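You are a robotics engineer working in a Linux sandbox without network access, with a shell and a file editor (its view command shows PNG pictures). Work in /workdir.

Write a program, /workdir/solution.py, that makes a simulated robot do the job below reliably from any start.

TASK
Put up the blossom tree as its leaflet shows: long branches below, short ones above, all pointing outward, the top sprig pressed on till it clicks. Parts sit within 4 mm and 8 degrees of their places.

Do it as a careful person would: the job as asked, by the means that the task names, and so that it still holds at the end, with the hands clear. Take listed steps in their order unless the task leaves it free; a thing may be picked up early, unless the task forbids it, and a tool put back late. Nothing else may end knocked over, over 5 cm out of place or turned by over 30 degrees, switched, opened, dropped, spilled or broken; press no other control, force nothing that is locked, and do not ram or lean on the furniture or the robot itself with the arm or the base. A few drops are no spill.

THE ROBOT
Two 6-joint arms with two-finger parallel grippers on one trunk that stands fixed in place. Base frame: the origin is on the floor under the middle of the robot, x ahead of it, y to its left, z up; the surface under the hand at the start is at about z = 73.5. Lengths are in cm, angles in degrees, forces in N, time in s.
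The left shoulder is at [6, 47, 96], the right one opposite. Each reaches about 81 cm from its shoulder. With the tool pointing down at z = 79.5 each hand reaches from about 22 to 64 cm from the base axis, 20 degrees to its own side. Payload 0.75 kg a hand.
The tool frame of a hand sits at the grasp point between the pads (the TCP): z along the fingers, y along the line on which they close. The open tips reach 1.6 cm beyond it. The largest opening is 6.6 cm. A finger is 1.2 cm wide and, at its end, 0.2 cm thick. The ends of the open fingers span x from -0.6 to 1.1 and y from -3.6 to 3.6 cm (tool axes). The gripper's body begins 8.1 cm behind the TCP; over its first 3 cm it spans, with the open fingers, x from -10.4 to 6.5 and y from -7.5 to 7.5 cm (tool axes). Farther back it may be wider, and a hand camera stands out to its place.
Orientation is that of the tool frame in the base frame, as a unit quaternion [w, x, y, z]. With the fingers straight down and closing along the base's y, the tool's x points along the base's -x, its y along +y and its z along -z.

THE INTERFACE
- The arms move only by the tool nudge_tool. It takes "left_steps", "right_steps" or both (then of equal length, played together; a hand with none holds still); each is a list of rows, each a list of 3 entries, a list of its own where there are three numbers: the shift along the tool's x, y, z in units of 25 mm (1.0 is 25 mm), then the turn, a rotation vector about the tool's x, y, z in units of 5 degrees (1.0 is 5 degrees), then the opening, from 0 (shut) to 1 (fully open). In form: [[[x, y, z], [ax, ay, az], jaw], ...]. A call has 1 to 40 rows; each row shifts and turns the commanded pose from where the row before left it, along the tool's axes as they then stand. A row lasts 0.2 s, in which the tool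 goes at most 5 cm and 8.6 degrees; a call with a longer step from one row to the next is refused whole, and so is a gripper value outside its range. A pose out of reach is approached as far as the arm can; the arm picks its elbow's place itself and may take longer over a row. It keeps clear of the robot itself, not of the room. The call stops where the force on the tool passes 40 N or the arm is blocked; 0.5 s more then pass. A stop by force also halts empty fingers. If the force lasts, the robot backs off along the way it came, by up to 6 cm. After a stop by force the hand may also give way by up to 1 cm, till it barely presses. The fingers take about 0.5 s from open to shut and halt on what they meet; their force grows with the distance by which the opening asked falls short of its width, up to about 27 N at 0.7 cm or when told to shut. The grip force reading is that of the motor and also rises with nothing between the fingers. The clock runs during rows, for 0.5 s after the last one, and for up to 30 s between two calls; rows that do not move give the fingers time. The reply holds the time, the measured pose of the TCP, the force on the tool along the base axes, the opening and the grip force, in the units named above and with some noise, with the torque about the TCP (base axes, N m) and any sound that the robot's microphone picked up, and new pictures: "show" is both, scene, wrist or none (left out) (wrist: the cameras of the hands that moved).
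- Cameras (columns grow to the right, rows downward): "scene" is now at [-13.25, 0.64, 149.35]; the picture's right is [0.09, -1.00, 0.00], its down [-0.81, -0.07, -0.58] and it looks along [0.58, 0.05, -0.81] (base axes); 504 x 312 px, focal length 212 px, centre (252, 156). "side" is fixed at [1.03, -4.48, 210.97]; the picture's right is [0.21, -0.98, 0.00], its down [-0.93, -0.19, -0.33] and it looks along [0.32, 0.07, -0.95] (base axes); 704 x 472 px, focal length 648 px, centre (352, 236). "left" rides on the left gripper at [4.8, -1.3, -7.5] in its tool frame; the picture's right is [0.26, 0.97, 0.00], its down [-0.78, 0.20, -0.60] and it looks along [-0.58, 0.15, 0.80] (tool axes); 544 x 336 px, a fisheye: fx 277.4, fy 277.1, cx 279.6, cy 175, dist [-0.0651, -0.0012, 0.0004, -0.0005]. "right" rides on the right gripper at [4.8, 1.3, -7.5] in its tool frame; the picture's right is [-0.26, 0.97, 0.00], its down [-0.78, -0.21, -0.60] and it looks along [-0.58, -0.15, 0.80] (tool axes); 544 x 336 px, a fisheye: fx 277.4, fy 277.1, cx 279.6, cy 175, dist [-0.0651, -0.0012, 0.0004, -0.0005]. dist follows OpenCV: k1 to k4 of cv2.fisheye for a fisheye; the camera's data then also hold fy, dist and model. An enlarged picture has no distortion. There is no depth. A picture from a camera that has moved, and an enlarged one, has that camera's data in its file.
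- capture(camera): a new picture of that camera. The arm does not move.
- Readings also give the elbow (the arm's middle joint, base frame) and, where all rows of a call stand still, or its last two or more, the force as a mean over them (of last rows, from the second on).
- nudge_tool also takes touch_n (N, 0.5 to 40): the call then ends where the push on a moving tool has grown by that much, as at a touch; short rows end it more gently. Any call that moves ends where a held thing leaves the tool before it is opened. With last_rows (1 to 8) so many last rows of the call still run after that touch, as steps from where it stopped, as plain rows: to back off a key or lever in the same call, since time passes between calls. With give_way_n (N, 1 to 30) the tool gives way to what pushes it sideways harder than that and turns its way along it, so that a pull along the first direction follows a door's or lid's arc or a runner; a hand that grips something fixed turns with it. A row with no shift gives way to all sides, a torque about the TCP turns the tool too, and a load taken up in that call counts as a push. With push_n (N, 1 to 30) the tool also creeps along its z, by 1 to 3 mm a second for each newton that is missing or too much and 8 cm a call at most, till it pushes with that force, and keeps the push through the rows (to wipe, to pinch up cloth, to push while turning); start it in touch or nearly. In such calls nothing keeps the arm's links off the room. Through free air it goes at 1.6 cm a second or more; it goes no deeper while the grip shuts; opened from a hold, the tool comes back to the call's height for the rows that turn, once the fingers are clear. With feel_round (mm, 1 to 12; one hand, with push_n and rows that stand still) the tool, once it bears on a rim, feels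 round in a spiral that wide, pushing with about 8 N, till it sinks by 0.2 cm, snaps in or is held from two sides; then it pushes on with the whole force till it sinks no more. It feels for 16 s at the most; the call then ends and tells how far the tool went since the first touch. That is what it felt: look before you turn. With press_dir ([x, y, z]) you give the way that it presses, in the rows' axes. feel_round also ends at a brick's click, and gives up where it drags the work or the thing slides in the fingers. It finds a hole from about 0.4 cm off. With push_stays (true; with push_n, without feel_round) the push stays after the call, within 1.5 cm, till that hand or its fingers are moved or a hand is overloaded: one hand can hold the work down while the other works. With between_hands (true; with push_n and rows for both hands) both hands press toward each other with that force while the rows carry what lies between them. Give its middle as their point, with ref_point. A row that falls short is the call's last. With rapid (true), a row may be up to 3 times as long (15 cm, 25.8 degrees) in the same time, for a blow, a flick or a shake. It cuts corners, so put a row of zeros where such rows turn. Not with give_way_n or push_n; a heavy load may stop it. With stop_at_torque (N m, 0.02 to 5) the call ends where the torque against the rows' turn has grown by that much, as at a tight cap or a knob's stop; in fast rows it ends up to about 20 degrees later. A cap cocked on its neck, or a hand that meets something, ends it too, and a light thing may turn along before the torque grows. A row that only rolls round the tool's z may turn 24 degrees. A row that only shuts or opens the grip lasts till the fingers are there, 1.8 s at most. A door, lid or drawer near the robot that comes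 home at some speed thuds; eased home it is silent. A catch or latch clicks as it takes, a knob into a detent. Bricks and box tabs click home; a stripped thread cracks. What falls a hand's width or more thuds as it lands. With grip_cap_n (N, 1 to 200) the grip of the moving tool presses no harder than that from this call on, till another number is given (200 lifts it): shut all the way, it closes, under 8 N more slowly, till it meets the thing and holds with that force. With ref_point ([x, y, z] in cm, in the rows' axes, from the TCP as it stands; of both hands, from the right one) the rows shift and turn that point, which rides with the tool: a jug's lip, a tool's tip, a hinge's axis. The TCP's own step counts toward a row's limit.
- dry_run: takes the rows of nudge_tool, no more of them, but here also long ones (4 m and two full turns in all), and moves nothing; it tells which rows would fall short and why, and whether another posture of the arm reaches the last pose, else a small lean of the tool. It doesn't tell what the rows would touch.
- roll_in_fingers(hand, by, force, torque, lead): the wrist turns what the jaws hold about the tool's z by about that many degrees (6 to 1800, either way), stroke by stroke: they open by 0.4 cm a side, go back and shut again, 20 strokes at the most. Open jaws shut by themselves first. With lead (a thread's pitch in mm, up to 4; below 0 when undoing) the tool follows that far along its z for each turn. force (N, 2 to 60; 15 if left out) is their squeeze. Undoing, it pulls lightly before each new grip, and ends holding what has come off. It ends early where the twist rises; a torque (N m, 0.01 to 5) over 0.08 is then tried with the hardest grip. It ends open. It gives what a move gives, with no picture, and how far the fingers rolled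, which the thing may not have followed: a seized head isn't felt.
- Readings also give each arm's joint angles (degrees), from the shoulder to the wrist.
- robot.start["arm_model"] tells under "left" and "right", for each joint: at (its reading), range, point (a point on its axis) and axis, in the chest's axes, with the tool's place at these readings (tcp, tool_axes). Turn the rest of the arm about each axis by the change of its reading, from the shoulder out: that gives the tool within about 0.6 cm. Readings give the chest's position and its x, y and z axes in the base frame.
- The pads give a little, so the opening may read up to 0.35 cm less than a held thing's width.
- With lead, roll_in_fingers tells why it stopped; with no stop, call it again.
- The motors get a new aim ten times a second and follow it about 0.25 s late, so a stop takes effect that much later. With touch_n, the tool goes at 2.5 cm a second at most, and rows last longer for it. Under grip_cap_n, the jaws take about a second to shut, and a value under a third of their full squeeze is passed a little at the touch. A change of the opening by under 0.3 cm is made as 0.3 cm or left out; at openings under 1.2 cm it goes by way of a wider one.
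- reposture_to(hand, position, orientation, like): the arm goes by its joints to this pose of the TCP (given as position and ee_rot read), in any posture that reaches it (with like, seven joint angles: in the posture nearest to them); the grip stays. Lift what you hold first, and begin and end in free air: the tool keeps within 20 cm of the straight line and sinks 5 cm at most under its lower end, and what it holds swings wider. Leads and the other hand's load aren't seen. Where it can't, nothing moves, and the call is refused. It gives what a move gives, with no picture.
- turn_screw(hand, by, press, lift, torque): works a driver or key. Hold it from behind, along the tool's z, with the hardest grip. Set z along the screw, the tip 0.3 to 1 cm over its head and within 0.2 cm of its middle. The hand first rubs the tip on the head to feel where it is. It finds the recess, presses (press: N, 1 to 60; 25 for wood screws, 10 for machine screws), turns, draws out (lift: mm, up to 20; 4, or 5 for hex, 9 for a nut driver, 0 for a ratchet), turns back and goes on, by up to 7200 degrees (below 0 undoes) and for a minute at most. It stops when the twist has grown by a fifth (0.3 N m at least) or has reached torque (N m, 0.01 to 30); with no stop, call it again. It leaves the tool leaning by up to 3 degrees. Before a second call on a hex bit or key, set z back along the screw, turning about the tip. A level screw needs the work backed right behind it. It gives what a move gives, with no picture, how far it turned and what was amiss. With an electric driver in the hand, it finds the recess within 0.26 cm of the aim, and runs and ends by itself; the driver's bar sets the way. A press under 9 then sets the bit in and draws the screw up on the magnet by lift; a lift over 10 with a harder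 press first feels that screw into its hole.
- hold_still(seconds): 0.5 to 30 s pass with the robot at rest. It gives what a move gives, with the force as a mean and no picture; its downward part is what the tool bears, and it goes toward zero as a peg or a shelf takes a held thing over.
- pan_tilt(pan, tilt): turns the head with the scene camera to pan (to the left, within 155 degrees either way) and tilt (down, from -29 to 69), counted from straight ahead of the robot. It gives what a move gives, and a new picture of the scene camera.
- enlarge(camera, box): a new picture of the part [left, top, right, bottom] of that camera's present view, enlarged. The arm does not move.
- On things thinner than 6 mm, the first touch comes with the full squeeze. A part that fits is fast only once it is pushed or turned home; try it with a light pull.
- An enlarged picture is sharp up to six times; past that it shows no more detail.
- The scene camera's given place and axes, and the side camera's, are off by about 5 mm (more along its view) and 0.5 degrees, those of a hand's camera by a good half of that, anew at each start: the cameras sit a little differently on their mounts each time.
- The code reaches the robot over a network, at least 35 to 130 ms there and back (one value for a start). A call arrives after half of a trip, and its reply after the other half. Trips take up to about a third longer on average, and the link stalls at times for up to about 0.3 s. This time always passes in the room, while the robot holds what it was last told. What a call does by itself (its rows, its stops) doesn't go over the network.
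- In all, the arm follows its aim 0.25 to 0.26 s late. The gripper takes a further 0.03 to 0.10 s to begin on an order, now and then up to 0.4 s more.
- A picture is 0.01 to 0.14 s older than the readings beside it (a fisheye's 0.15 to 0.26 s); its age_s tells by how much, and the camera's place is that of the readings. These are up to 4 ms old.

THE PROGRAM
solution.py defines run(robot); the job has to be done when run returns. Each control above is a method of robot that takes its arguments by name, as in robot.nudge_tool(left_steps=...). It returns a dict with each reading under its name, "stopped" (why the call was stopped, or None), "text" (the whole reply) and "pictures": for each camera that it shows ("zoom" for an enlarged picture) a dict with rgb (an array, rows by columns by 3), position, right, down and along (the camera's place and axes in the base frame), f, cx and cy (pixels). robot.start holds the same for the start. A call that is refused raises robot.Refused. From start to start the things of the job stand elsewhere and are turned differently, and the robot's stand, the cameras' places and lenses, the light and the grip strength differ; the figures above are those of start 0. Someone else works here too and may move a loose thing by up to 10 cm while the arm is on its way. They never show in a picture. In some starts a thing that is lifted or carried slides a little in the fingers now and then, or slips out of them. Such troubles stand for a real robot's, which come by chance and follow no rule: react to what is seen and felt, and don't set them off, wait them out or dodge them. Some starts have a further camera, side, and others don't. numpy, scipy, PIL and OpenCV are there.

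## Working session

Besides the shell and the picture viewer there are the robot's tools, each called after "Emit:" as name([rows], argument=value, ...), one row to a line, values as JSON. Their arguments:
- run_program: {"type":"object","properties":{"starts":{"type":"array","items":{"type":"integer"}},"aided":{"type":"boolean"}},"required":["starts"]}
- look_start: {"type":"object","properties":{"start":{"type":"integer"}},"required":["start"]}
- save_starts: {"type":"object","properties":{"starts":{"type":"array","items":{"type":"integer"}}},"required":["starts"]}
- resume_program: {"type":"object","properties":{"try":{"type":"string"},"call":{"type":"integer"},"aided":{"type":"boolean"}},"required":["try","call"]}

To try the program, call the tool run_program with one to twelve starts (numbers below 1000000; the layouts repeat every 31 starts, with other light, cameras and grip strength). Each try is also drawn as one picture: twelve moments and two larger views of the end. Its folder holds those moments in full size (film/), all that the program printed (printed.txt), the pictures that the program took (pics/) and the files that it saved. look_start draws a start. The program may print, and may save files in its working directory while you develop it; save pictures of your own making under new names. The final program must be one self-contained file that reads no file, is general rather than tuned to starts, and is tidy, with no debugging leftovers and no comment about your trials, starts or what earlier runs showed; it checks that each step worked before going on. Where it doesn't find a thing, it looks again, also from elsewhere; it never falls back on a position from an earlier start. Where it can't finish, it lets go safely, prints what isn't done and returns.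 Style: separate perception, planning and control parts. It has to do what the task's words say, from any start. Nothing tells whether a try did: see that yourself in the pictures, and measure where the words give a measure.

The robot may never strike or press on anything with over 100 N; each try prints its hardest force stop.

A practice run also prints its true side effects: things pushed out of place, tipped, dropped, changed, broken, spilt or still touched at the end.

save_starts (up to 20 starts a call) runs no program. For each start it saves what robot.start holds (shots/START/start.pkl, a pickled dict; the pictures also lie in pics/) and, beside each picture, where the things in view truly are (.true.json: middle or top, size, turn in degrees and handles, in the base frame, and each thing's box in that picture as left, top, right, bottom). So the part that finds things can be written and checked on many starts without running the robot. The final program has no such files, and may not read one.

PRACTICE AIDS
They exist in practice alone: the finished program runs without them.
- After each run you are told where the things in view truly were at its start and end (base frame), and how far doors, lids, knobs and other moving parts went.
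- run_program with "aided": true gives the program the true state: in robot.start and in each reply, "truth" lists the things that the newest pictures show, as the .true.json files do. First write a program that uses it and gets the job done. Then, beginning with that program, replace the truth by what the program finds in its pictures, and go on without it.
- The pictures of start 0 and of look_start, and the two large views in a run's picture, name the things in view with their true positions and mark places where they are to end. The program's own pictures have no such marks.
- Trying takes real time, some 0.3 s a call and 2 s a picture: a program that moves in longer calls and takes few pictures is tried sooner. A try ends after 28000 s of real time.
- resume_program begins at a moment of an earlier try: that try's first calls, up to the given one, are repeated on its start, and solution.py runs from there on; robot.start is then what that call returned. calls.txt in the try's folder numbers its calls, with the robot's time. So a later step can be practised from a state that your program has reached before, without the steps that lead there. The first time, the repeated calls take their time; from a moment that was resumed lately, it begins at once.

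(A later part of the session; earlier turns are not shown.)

View /workdir/runs/002_start0/pics/001_zoom.png

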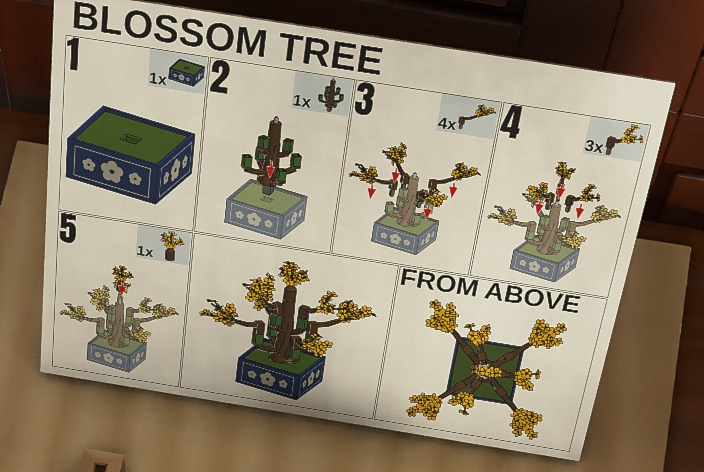

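View /workdir/runs/002_start0/pics/009_zoom.png

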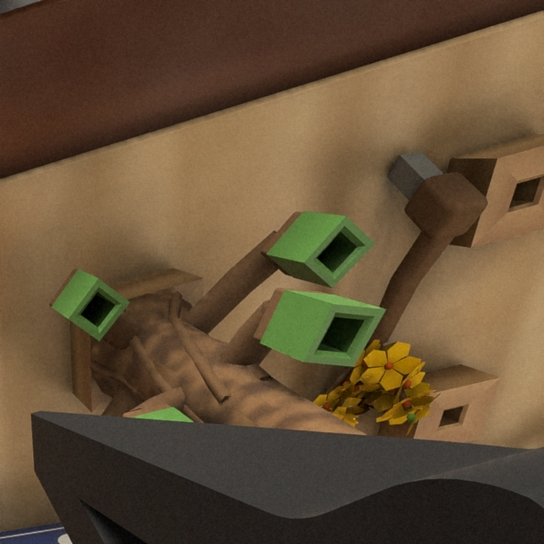

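View /workdir/runs/002_start0/pics/011_zoom.png

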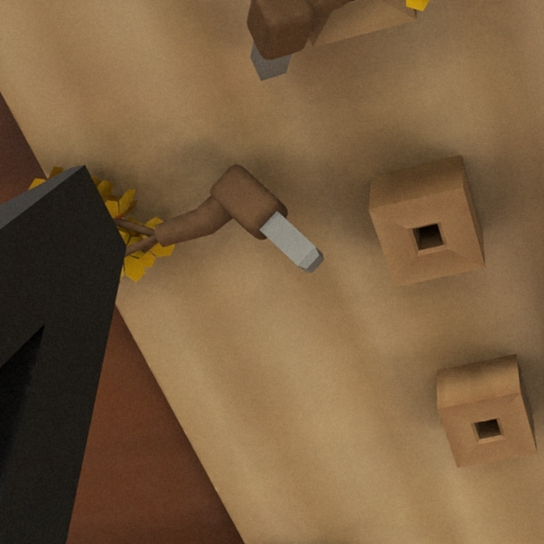

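View /workdir/runs/002_start0/pics/013_zoom.png

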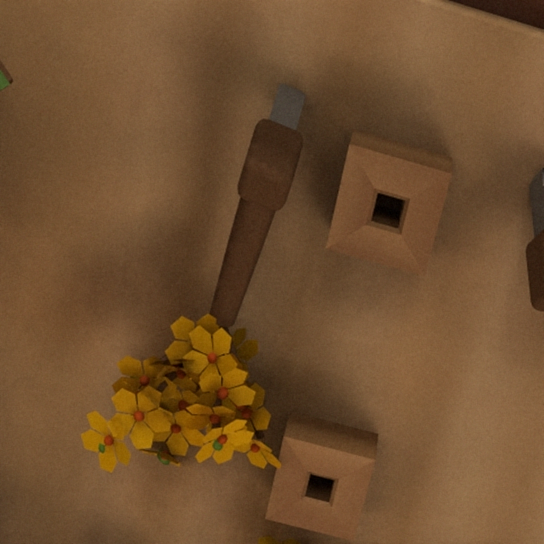

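View /workdir/runs/002_start0/film.png

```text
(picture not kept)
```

```bash
cd /workdir; cat > dev/mont.py <<'E'
import sys, cv2, numpy as np
def mont(files,out,cols=2,h=None):
    ims=[cv2.imread(f) if isinstance(f,str) else f for f in files]
    if h: ims=[cv2.resize(i,(int(i.shape[1]*h/i.shape[0]),h),interpolation=cv2.INTER_AREA if h<i.shape[0] else cv2.INTER_CUBIC) for i in ims]
    H=max(i.shape[0] for i in ims); W=max(i.shape[1] for i in ims)
    rows=(len(ims)+cols-1)//cols
    M=np.zeros((rows*H,cols*W,3),np.uint8)
    for k,i in enumerate(ims):
        r,c=divmod(k,cols); M[r*H:r*H+i.shape[0],c*W:c*W+i.shape[1]]=i
    cv2.imwrite(out,M)
if __name__=='__main__':
    mont(sys.argv[4:],sys.argv[1],int(sys.argv[2]),int(sys.argv[3]) or None)
E
P=runs/002_start0/pics; python3 dev/mont.py /tmp/a.png 2 0 $P/002_zoom.png $P/003_zoom.png $P/004_zoom.png $P/005_zoom.png; python3 dev/mont.py /tmp/b.png 3 472 $P/006_zoom.png $P/007_zoom.png $P/008_zoom.png $P/012_zoom.png $P/014_zoom.png $P/015_zoom.png
```

```text
(no output)
```

View /tmp/a.png

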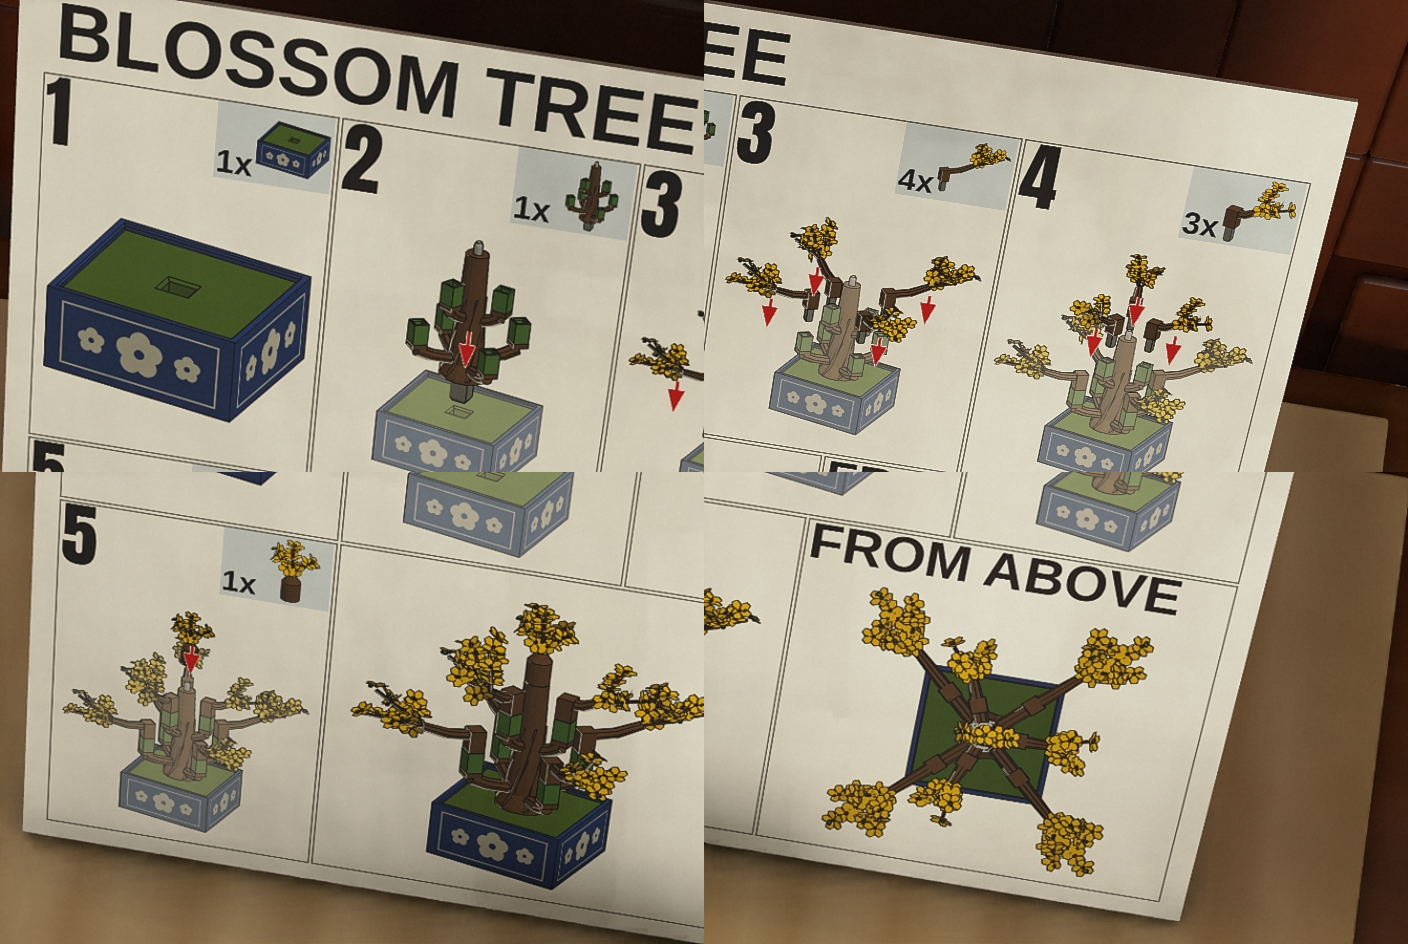

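View /tmp/b.png

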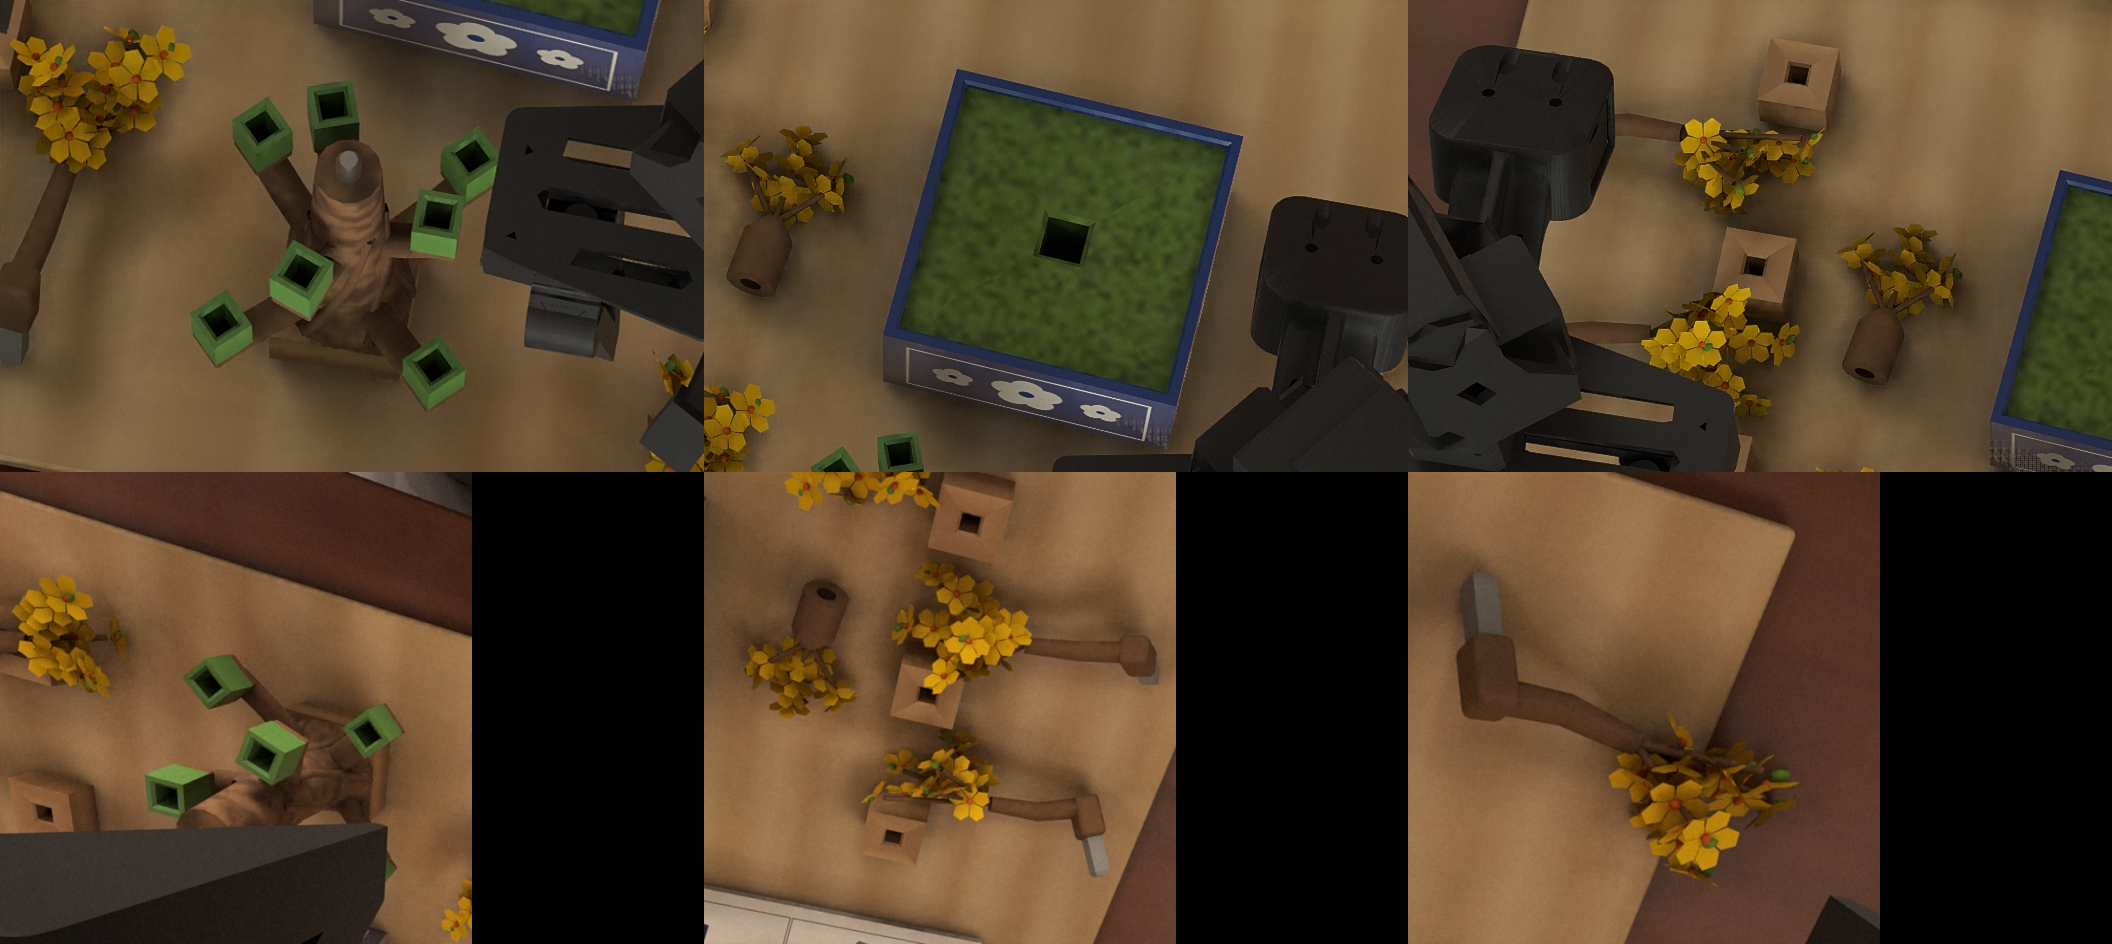

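```bash
cd /workdir; python3 - <<'E'
import pickle,cv2,numpy as np,sys
sys.path.insert(0,'dev')
from mont import mont
ims=[]
for s in range(1,13):
    d=pickle.load(open(f'shots/{s}/start.pkl','rb'))
    im=d['pictures']['side']['rgb'][:,:,::-1].copy()
    cv2.putText(im,str(s),(5,30),0,1,(0,0,255),2)
    ims.append(im)
mont(ims,'/tmp/a.png',3,400)
for s in range(20):
    d=pickle.load(open(f'shots/{s}/start.pkl','rb'))
    p=d['pictures']
    print(s,list(p),d['left_position'],d['right_position'],d['chest position'],d['head pan, tilt'],p['scene']['position'],p['scene']['f'],p['side']['position'],p['side']['f'],p['left']['f'],p['left']['cx'],p['left']['cy'])
E
```

```text
0 ['scene', 'right', 'left', 'side'] [30.78, 17.59, 109.56] [33.86, -9.62, 97.24] [-0.02, 0.01, 96.01] [4.9, 54.4] [-13.25   0.64 149.35] 212.4 [  1.03  -4.48 210.97] 648.4 277.4 279.6 175.0
1 ['scene', 'right', 'left', 'side'] [27.03, 10.44, 107.05] [32.26, -14.39, 106.22] [-0.01, 0.01, 96.0] [-9.2, 54.7] [-13.34  -1.19 149.31] 222.3 [ 30.87   3.3  176.66] 489.2 277.4 279.6 175.0
2 ['scene', 'right', 'left', 'side'] [36.37, 20.64, 104.44] [33.52, -10.84, 97.22] [-0.01, 0.02, 96.0] [12.0, 42.6] [-12.31   1.77 151.01] 216.6 [ 19.32 -25.81 176.32] 534.1 277.4 279.6 175.0
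3 ['scene', 'right', 'left', 'side'] [26.39, 12.0, 107.96] [33.13, -12.21, 101.53] [0.0, 0.0, 96.0] [10.6, 49.2] [-12.83   1.48 150.05] 259.4 [ 24.81 -22.46 173.43] 530.7 277.4 279.6 175.0
4 ['scene', 'right', 'left', 'side'] [28.87, 0.87, 104.83] [34.79, -28.77, 104.35] [-0.0, 0.01, 96.02] [-2.3, 42.2] [-12.1   -0.35 151.06] 206.3 [ 27.47 -26.65 179.4 ] 533.4 277.4 279.6 175.0
5 ['scene', 'right', 'left', 'side'] [33.93, 9.69, 102.48] [29.67, -19.35, 108.68] [0.0, -0.01, 96.02] [-7.4, 51.6] [-12.99  -1.   149.73] 190.5 [ 28.31 -16.29 175.78] 540.1 277.4 279.6 175.0
6 ['scene', 'right', 'left', 'side'] [33.68, 10.44, 97.2] [26.03, -12.7, 108.15] [-0.01, 0.0, 95.99] [1.2, 58.6] [-1.3690e+01  1.4000e-01  1.4882e+02] 225.5 [ 20.93  -8.48 178.02] 489.0 277.4 279.6 175.0
7 ['scene', 'right', 'left', 'side'] [33.9, 10.08, 97.28] [31.84, -15.35, 104.13] [-0.01, -0.01, 96.0] [-6.3, 52.4] [-13.06  -0.85 149.61] 192.8 [ 20.17 -34.24 173.85] 549.9 277.4 279.6 175.0
8 ['scene', 'right', 'left', 'side'] [30.81, 17.58, 108.26] [27.4, -9.09, 106.39] [-0.0, 0.02, 95.99] [10.1, 43.4] [-12.31   1.5  150.9 ] 237.9 [  6.61 -22.02 207.53] 648.4 277.4 279.6 175.0
9 ['scene', 'right', 'left', 'side'] [31.17, 16.82, 110.1] [33.96, -9.03, 97.25] [-0.01, -0.0, 95.99] [4.2, 51.6] [-12.95   0.56 149.73] 241.2 [ 25.1  -10.78 179.64] 584.6 277.4 279.6 175.0
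10 ['scene', 'right', 'left', 'side'] [33.57, 10.82, 102.76] [39.28, -22.65, 101.99] [-0.0, 0.01, 96.0] [10.1, 61.9] [-14.2    1.16 148.42] 186.8 [  7.88  12.63 212.51] 648.4 277.4 279.6 175.0
11 ['scene', 'right', 'left', 'side'] [34.79, 5.89, 97.11] [33.53, -24.98, 106.82] [-0.01, 0.01, 96.0] [0.2, 45.6] [-1.2370e+01  2.0000e-02  1.5057e+02] 248.5 [ 59.7    6.06 209.5 ] 614.5 277.4 279.6 175.0
12 ['scene', 'right', 'left', 'side'] [32.53, 13.78, 102.21] [37.14, -19.04, 99.77] [-0.0, 0.02, 95.99] [-1.6, 51.8] [-12.95  -0.22 149.69] 253.7 [ 19.64 -29.85 182.67] 614.5 277.4 279.6 175.0
13 ['scene', 'right', 'left', 'side'] [34.49, 7.24, 100.52] [39.78, -24.47, 102.39] [0.0, 0.01, 96.0] [-14.6, 58.5] [-13.9   -1.77 148.83] 196.1 [ 25.38 -12.24 178.59] 442.2 277.4 279.6 175.0
14 ['scene', 'right', 'left', 'side'] [26.13, 12.61, 109.83] [32.41, -14.02, 105.43] [0.01, -0.0, 96.0] [-9.3, 52.1] [-13.09  -1.25 149.65] 230.4 [ 24.38  24.69 179.74] 515.8 277.4 279.6 175.0
15 ['scene', 'right', 'left', 'side'] [31.74, 15.69, 104.16] [33.08, -12.35, 105.26] [-0.01, -0.0, 96.01] [10.2, 58.8] [-13.83   1.23 148.8 ] 219.3 [ 27.14 -11.33 181.34] 559.2 277.4 279.6 175.0
16 ['scene', 'right', 'left', 'side'] [32.43, 14.07, 104.82] [32.47, -13.76, 101.07] [0.01, 0.0, 96.0] [5.6, 53.9] [-13.21   0.73 149.41] 248.0 [ 27.57 -15.69 178.24] 461.3 277.4 279.6 175.0
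17 ['scene', 'right', 'left', 'side'] [26.84, 10.93, 107.41] [32.04, -14.72, 100.77] [0.01, -0.01, 95.99] [11.2, 43.2] [-12.34   1.66 150.91] 189.3 [ 27.2   30.71 173.83] 455.2 277.4 279.6 175.0
18 ['scene', 'right', 'left', 'side'] [27.94, 7.7, 106.51] [35.85, -26.65, 104.17] [-0.01, 0.01, 96.02] [-15.9, 51.3] [-13.2   -2.14 149.76] 228.1 [  9.38  10.13 210.05] 648.4 277.4 279.6 175.0
19 ['scene', 'right', 'left', 'side'] [27.52, 8.91, 104.97] [36.32, -20.59, 100.59] [-0.01, 0.0, 96.01] [-3.5, 59.9] [-13.86  -0.42 148.65] 208.5 [ 56.42  -1.8  213.85] 643.8 277.4 279.6 175.0
```

View /tmp/a.png

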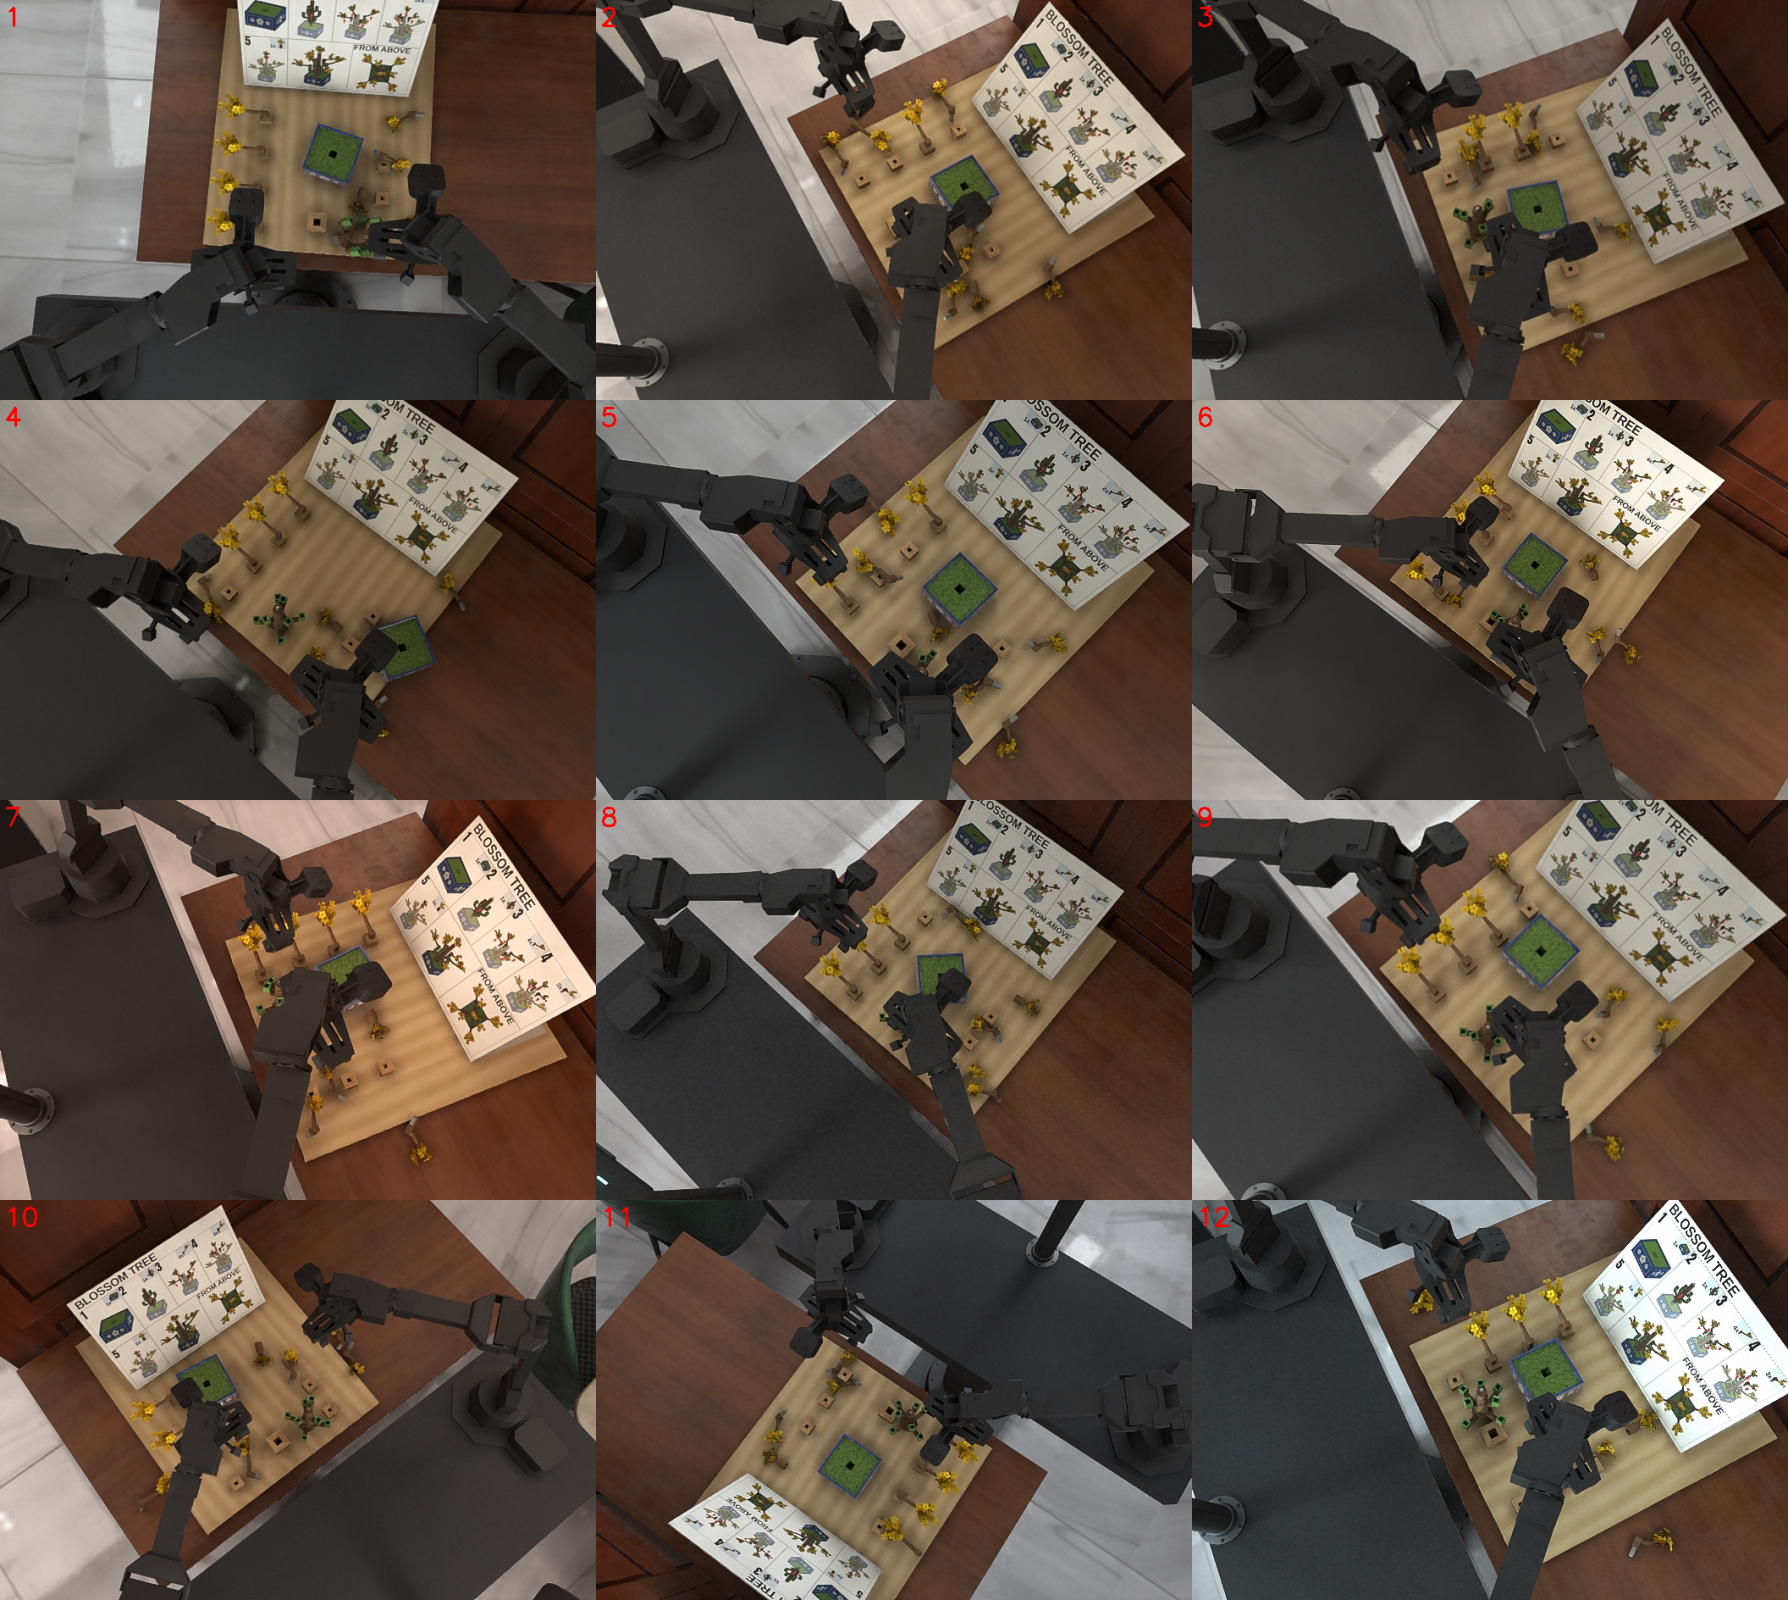

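```bash
cd /workdir; cat > dev/base.py <<'E'
import numpy as np, pickle, os, time
from scipy.spatial.transform import Rotation as Rot
def unit(v):
    v=np.asarray(v,float); return v/np.linalg.norm(v)
def pose(R=None,p=None):
    T=np.eye(4)
    if R is not None: T[:3,:3]=R
    if p is not None: T[:3,3]=p
    return T
def rot(v): return Rot.from_rotvec(v).as_matrix()
def rotvec(R): return Rot.from_matrix(R).as_rotvec()
def inv(T): return pose(T[:3,:3].T,-T[:3,:3].T@T[:3,3])
def reading(r,h):
    w,x,y,z=r[h+'_ee_rot']; return pose(Rot.from_quat([x,y,z,w]).as_matrix(),r[h+'_position'])
def tool(p,z,xhint):
    z=unit(z); x=unit(np.asarray(xhint,float)-z*np.dot(xhint,z)); return pose(np.c_[x,np.cross(z,x),z],p)
def rows(A,B,jaw,step=3.0,ang=7.0):
    d=np.linalg.norm(B[:3,3]-A[:3,3]); w=rotvec(A[:3,:3].T@B[:3,:3])
    n=max(1,int(np.ceil(max(d/step,np.degrees(np.linalg.norm(w))/ang))))
    out=[];P=A
    for k in range(1,n+1):
        Q=pose(A[:3,:3]@rot(w*k/n),A[:3,3]+(B[:3,3]-A[:3,3])*k/n)
        D=inv(P)@Q; P=Q
        out.append([list(map(float,D[:3,3]/2.5)),list(map(float,np.degrees(rotvec(D[:3,:3]))/5)),float(jaw)])
    return out
class Rig:
    def __init__(s,robot):
        s.r=robot; s.last=robot.start; s.cmd={h:reading(robot.start,h) for h in('left','right')}; s.jaw={'left':1.,'right':1.}; s.log=[]
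    def move(s,h,B,jaw=None,still=0,step=3.0,ang=7.0,**kw):
        if jaw is not None: s.jaw[h]=jaw
        R=rows(s.cmd[h],B,s.jaw[h],step,ang)+[[[0,0,0],[0,0,0],s.jaw[h]]]*still
        for i in range(0,len(R),40):
            r=s.r.nudge_tool(**{h+'_steps':R[i:i+40]},**kw)
        s.cmd[h]=B.copy(); s.last=r
        s.log.append(dict(h=h,cmd=B.copy(),**{k:v for k,v in r.items() if k!='pictures'}))
        return r
    def err(s,h):
        T=reading(s.last,h); C=s.cmd[h]
        return np.round(T[:3,3]-C[:3,3],2),np.round(np.degrees(rotvec(T[:3,:3]@C[:3,:3].T)),2)
E
cat > solution.py <<'E'
import sys,os; sys.path.insert(0,'/workdir/dev')
import numpy as np, pickle, time
from base import *
def run(robot):
    print(os.getcwd(), os.listdir('.'), os.cpu_count())
    g=Rig(robot); t0=time.time()
    h='left'
    T=tool([38,20,100],[0,0,-1],[-1,0,0])
    r=g.move(h,T); print(r['text']); print(g.err(h))
    for k in range(2):
        g.move(h,T); print('still',g.err(h),g.last['time_s'])
    for ax in range(3):
        for d in [0.1]*8+[-0.1]*12+[0.1]*4:
            T=T.copy(); T[ax,3]+=d
            r=g.move(h,T); print(ax,d,r[h+'_position'],*g.err(h),r[h+'_joint angles'],r[h+'_ft_force'])
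    print(time.time()-t0)
    for p in [[45,20,100],[38,20,100],[38,30,100],[38,20,100],[38,20,110],[38,20,100],[38,20,92],[38,20,100],[50,20,100],[55,20,100],[38,20,100]]:
        T=tool(p,[0,0,-1],[-1,0,0]); r=g.move(h,T); print(p,*g.err(h),r[h+'_joint angles'],r[h+'_ft_force'],r['stopped'])
        r=g.move(h,T); print('   ',*g.err(h))
    r=robot.dry_run(left_steps=[[[-15,0,0],[0,0,0],1]]); print(r)
    pickle.dump(g.log,open('log.pkl','wb'))
E
```

```text
(no output)
```

Emit:
run_program(starts=[0])

```text
start 0: the program ran to its end; ended at 86 s after 98 calls; force stops 0; side effects: none; picture: runs/003_start0/film.png
truly, at the start (base frame, cm): blue glazed pot middle [54.2, 0.1, 77.1], turned 177.0 degrees; tree trunk middle [38.6, 3.0, 82.9], turned -89.0 degrees; long branch middle [37.1, 28.1, 75.5], turned 93.0 degrees; long branch middle [41.1, 13.4, 75.9], turned -7.0 degrees; long branch middle [51.2, 21.4, 75.9], turned -64.0 degrees; long branch middle [60.2, 22.1, 77.1], turned -81.0 degrees; short branch middle [37.5, -11.3, 76.8], turned 83.0 degrees; short branch middle [63.4, -24.1, 75.9], turned -51.0 degrees; short branch middle [44.5, -20.7, 76.4], turned -63.0 degrees; top sprig middle [54.8, 12.1, 75.5], turned 83.0 degrees; blossom tree work board middle [62.1, 3.5, 75.4], turned -89.0 degrees
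truly, at the end (base frame, cm): blue glazed pot middle [54.2, 0.1, 77.1], turned 177.0 degrees; tree trunk middle [38.6, 3.0, 82.9], turned -89.0 degrees; long branch middle [37.1, 28.1, 75.5], turned 93.0 degrees; long branch middle [41.1, 13.4, 75.9], turned -7.0 degrees; long branch middle [51.2, 21.4, 75.9], turned -64.0 degrees; long branch middle [60.2, 22.1, 77.1], turned -81.0 degrees; short branch middle [37.5, -11.3, 76.8], turned 83.0 degrees; short branch middle [63.4, -24.1, 75.9], turned -51.0 degrees; short branch middle [44.5, -20.7, 76.4], turned -63.0 degrees; top sprig middle [54.8, 12.1, 75.5], turned 83.0 degrees; blossom tree work board middle [62.1, 3.5, 75.4], turned -89.0 degrees
, -1.4, 1.7]
2 0.1 [38.03, 19.93, 99.85] [ 0.03 -0.07  0.05] [-0.11  0.11  0.  ] [40.1, 12.4, 0.0, 85.7, 0.2, 82.0, 40.1] [0.2, -0.5, 1.6]
2 0.1 [37.99, 19.98, 99.88] [-0.01 -0.02 -0.02] [0.   0.34 0.  ] [40.1, 12.4, 0.0, 85.7, 0.2, 82.2, 40.1] [-1.5, 1.1, -0.9]
2 0.1 [37.94, 20.02, 99.88] [-0.06  0.02 -0.12] [0.11 0.34 0.  ] [40.1, 12.4, 0.0, 85.6, 0.2, 82.4, 40.1] [-2.9, 1.1, -1.3]
36.508939266204834
[45, 20, 100] [-0.3   0.01 -0.01] [0.11 0.46 0.11] [34.8, 23.3, 0.0, 69.0, 0.2, 88.2, 34.9] [-6.6, 3.9, -3.0] None
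    [-0.27 -0.01  0.01] [0.11 0.34 0.  ]
[38, 20, 100] [ 0.35  0.   -0.46] [ 0.46  0.69 -0.23] [39.8, 13.4, 0.0, 84.8, 0.2, 82.6, 39.5] [6.8, -3.9, 1.6] None
    [ 0.29  0.05 -0.53] [ 0.34  0.8  -0.23]
[38, 30, 100] [ 0.21 -0.15 -0.29] [0.11 0.69 0.11] [27.9, 2.6, 0.0, 99.0, 0.3, 79.1, 28.0] [5.0, -3.4, 1.1] None
    [ 0.15 -0.14 -0.34] [0.11 0.69 0.11]
[38, 20, 100] [-0.15  0.24 -0.06] [ 0.    0.46 -0.23] [39.9, 11.9, 0.0, 86.2, 0.3, 82.3, 39.6] [-4.5, 4.9, -2.4] None
    [-0.11  0.19 -0.02] [ 0.    0.46 -0.11]
[38, 20, 110] [-0.17  0.19 -0.01] [ 0.    0.34 -0.34] [40.0, 12.5, 0.0, 66.1, 0.3, 101.7, 39.7] [-5.8, 5.0, -5.1] None
    [-0.17  0.2   0.04] [ 0.    0.34 -0.34]
[38, 20, 100] [ 0.13 -0.02  0.2 ] [-0.11  0.23 -0.11] [39.9, 12.4, 0.0, 84.9, 0.3, 82.8, 39.7] [3.1, -1.0, 2.5] None
    [0.13 0.   0.1 ] [-0.11  0.23 -0.11]
[38, 20, 92] [0.19 0.02 0.51] [-0.34 -0.23  0.  ] [39.9, 15.8, 0.0, 95.3, 0.2, 68.6, 39.7] [0.1, 0.1, 2.5] None
    [ 0.16 -0.01  0.45] [-0.34 -0.23  0.  ]
[38, 20, 100] [-0.06  0.15 -1.01] [ 0.69  1.15 -0.11] [39.9, 13.2, 0.0, 86.2, 0.3, 82.1, 39.8] [1.0, 0.3, -3.0] None
    [-0.11  0.19 -0.91] [ 0.8   1.26 -0.11]
[50, 20, 100] [-0.29 -0.03 -0.21] [0.11 0.57 0.23] [31.7, 33.8, 0.0, 52.0, 0.3, 94.7, 31.8] [-9.5, 4.9, -2.8] None
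    [-0.22 -0.1  -0.13] [0.   0.46 0.23]
[55, 20, 100] [-0.6  -0.23 -0.17] [0.   0.46 0.23] [29.3, 54.1, 0.0, 14.4, 0.3, 111.9, 29.5] [-4.2, 2.1, -1.3] None
    [-0.6  -0.23 -0.13] [-0.11  0.46  0.23]
[38, 20, 100] [-0.2  -0.01 -0.48] [ 0.34  0.8  -0.23] [40.2, 12.6, 0.0, 86.0, 0.3, 82.3, 39.9] [6.5, -4.6, 0.7] None
    [-0.27  0.05 -0.48] [ 0.34  0.8  -0.11]
{'stopped': None, 'text': 'left hand would fall short: row 1 (row 1: the arm is stretched; short by 20.6 cm and 0.0 degrees; no clear posture reaches the last pose from here)', 'left hand would fall short': 'row 1 (row 1: the arm is stretched; short by 20.6 cm and 0.0 degrees; no clear posture reaches the last pose from here)', 'pictures': {}}
```

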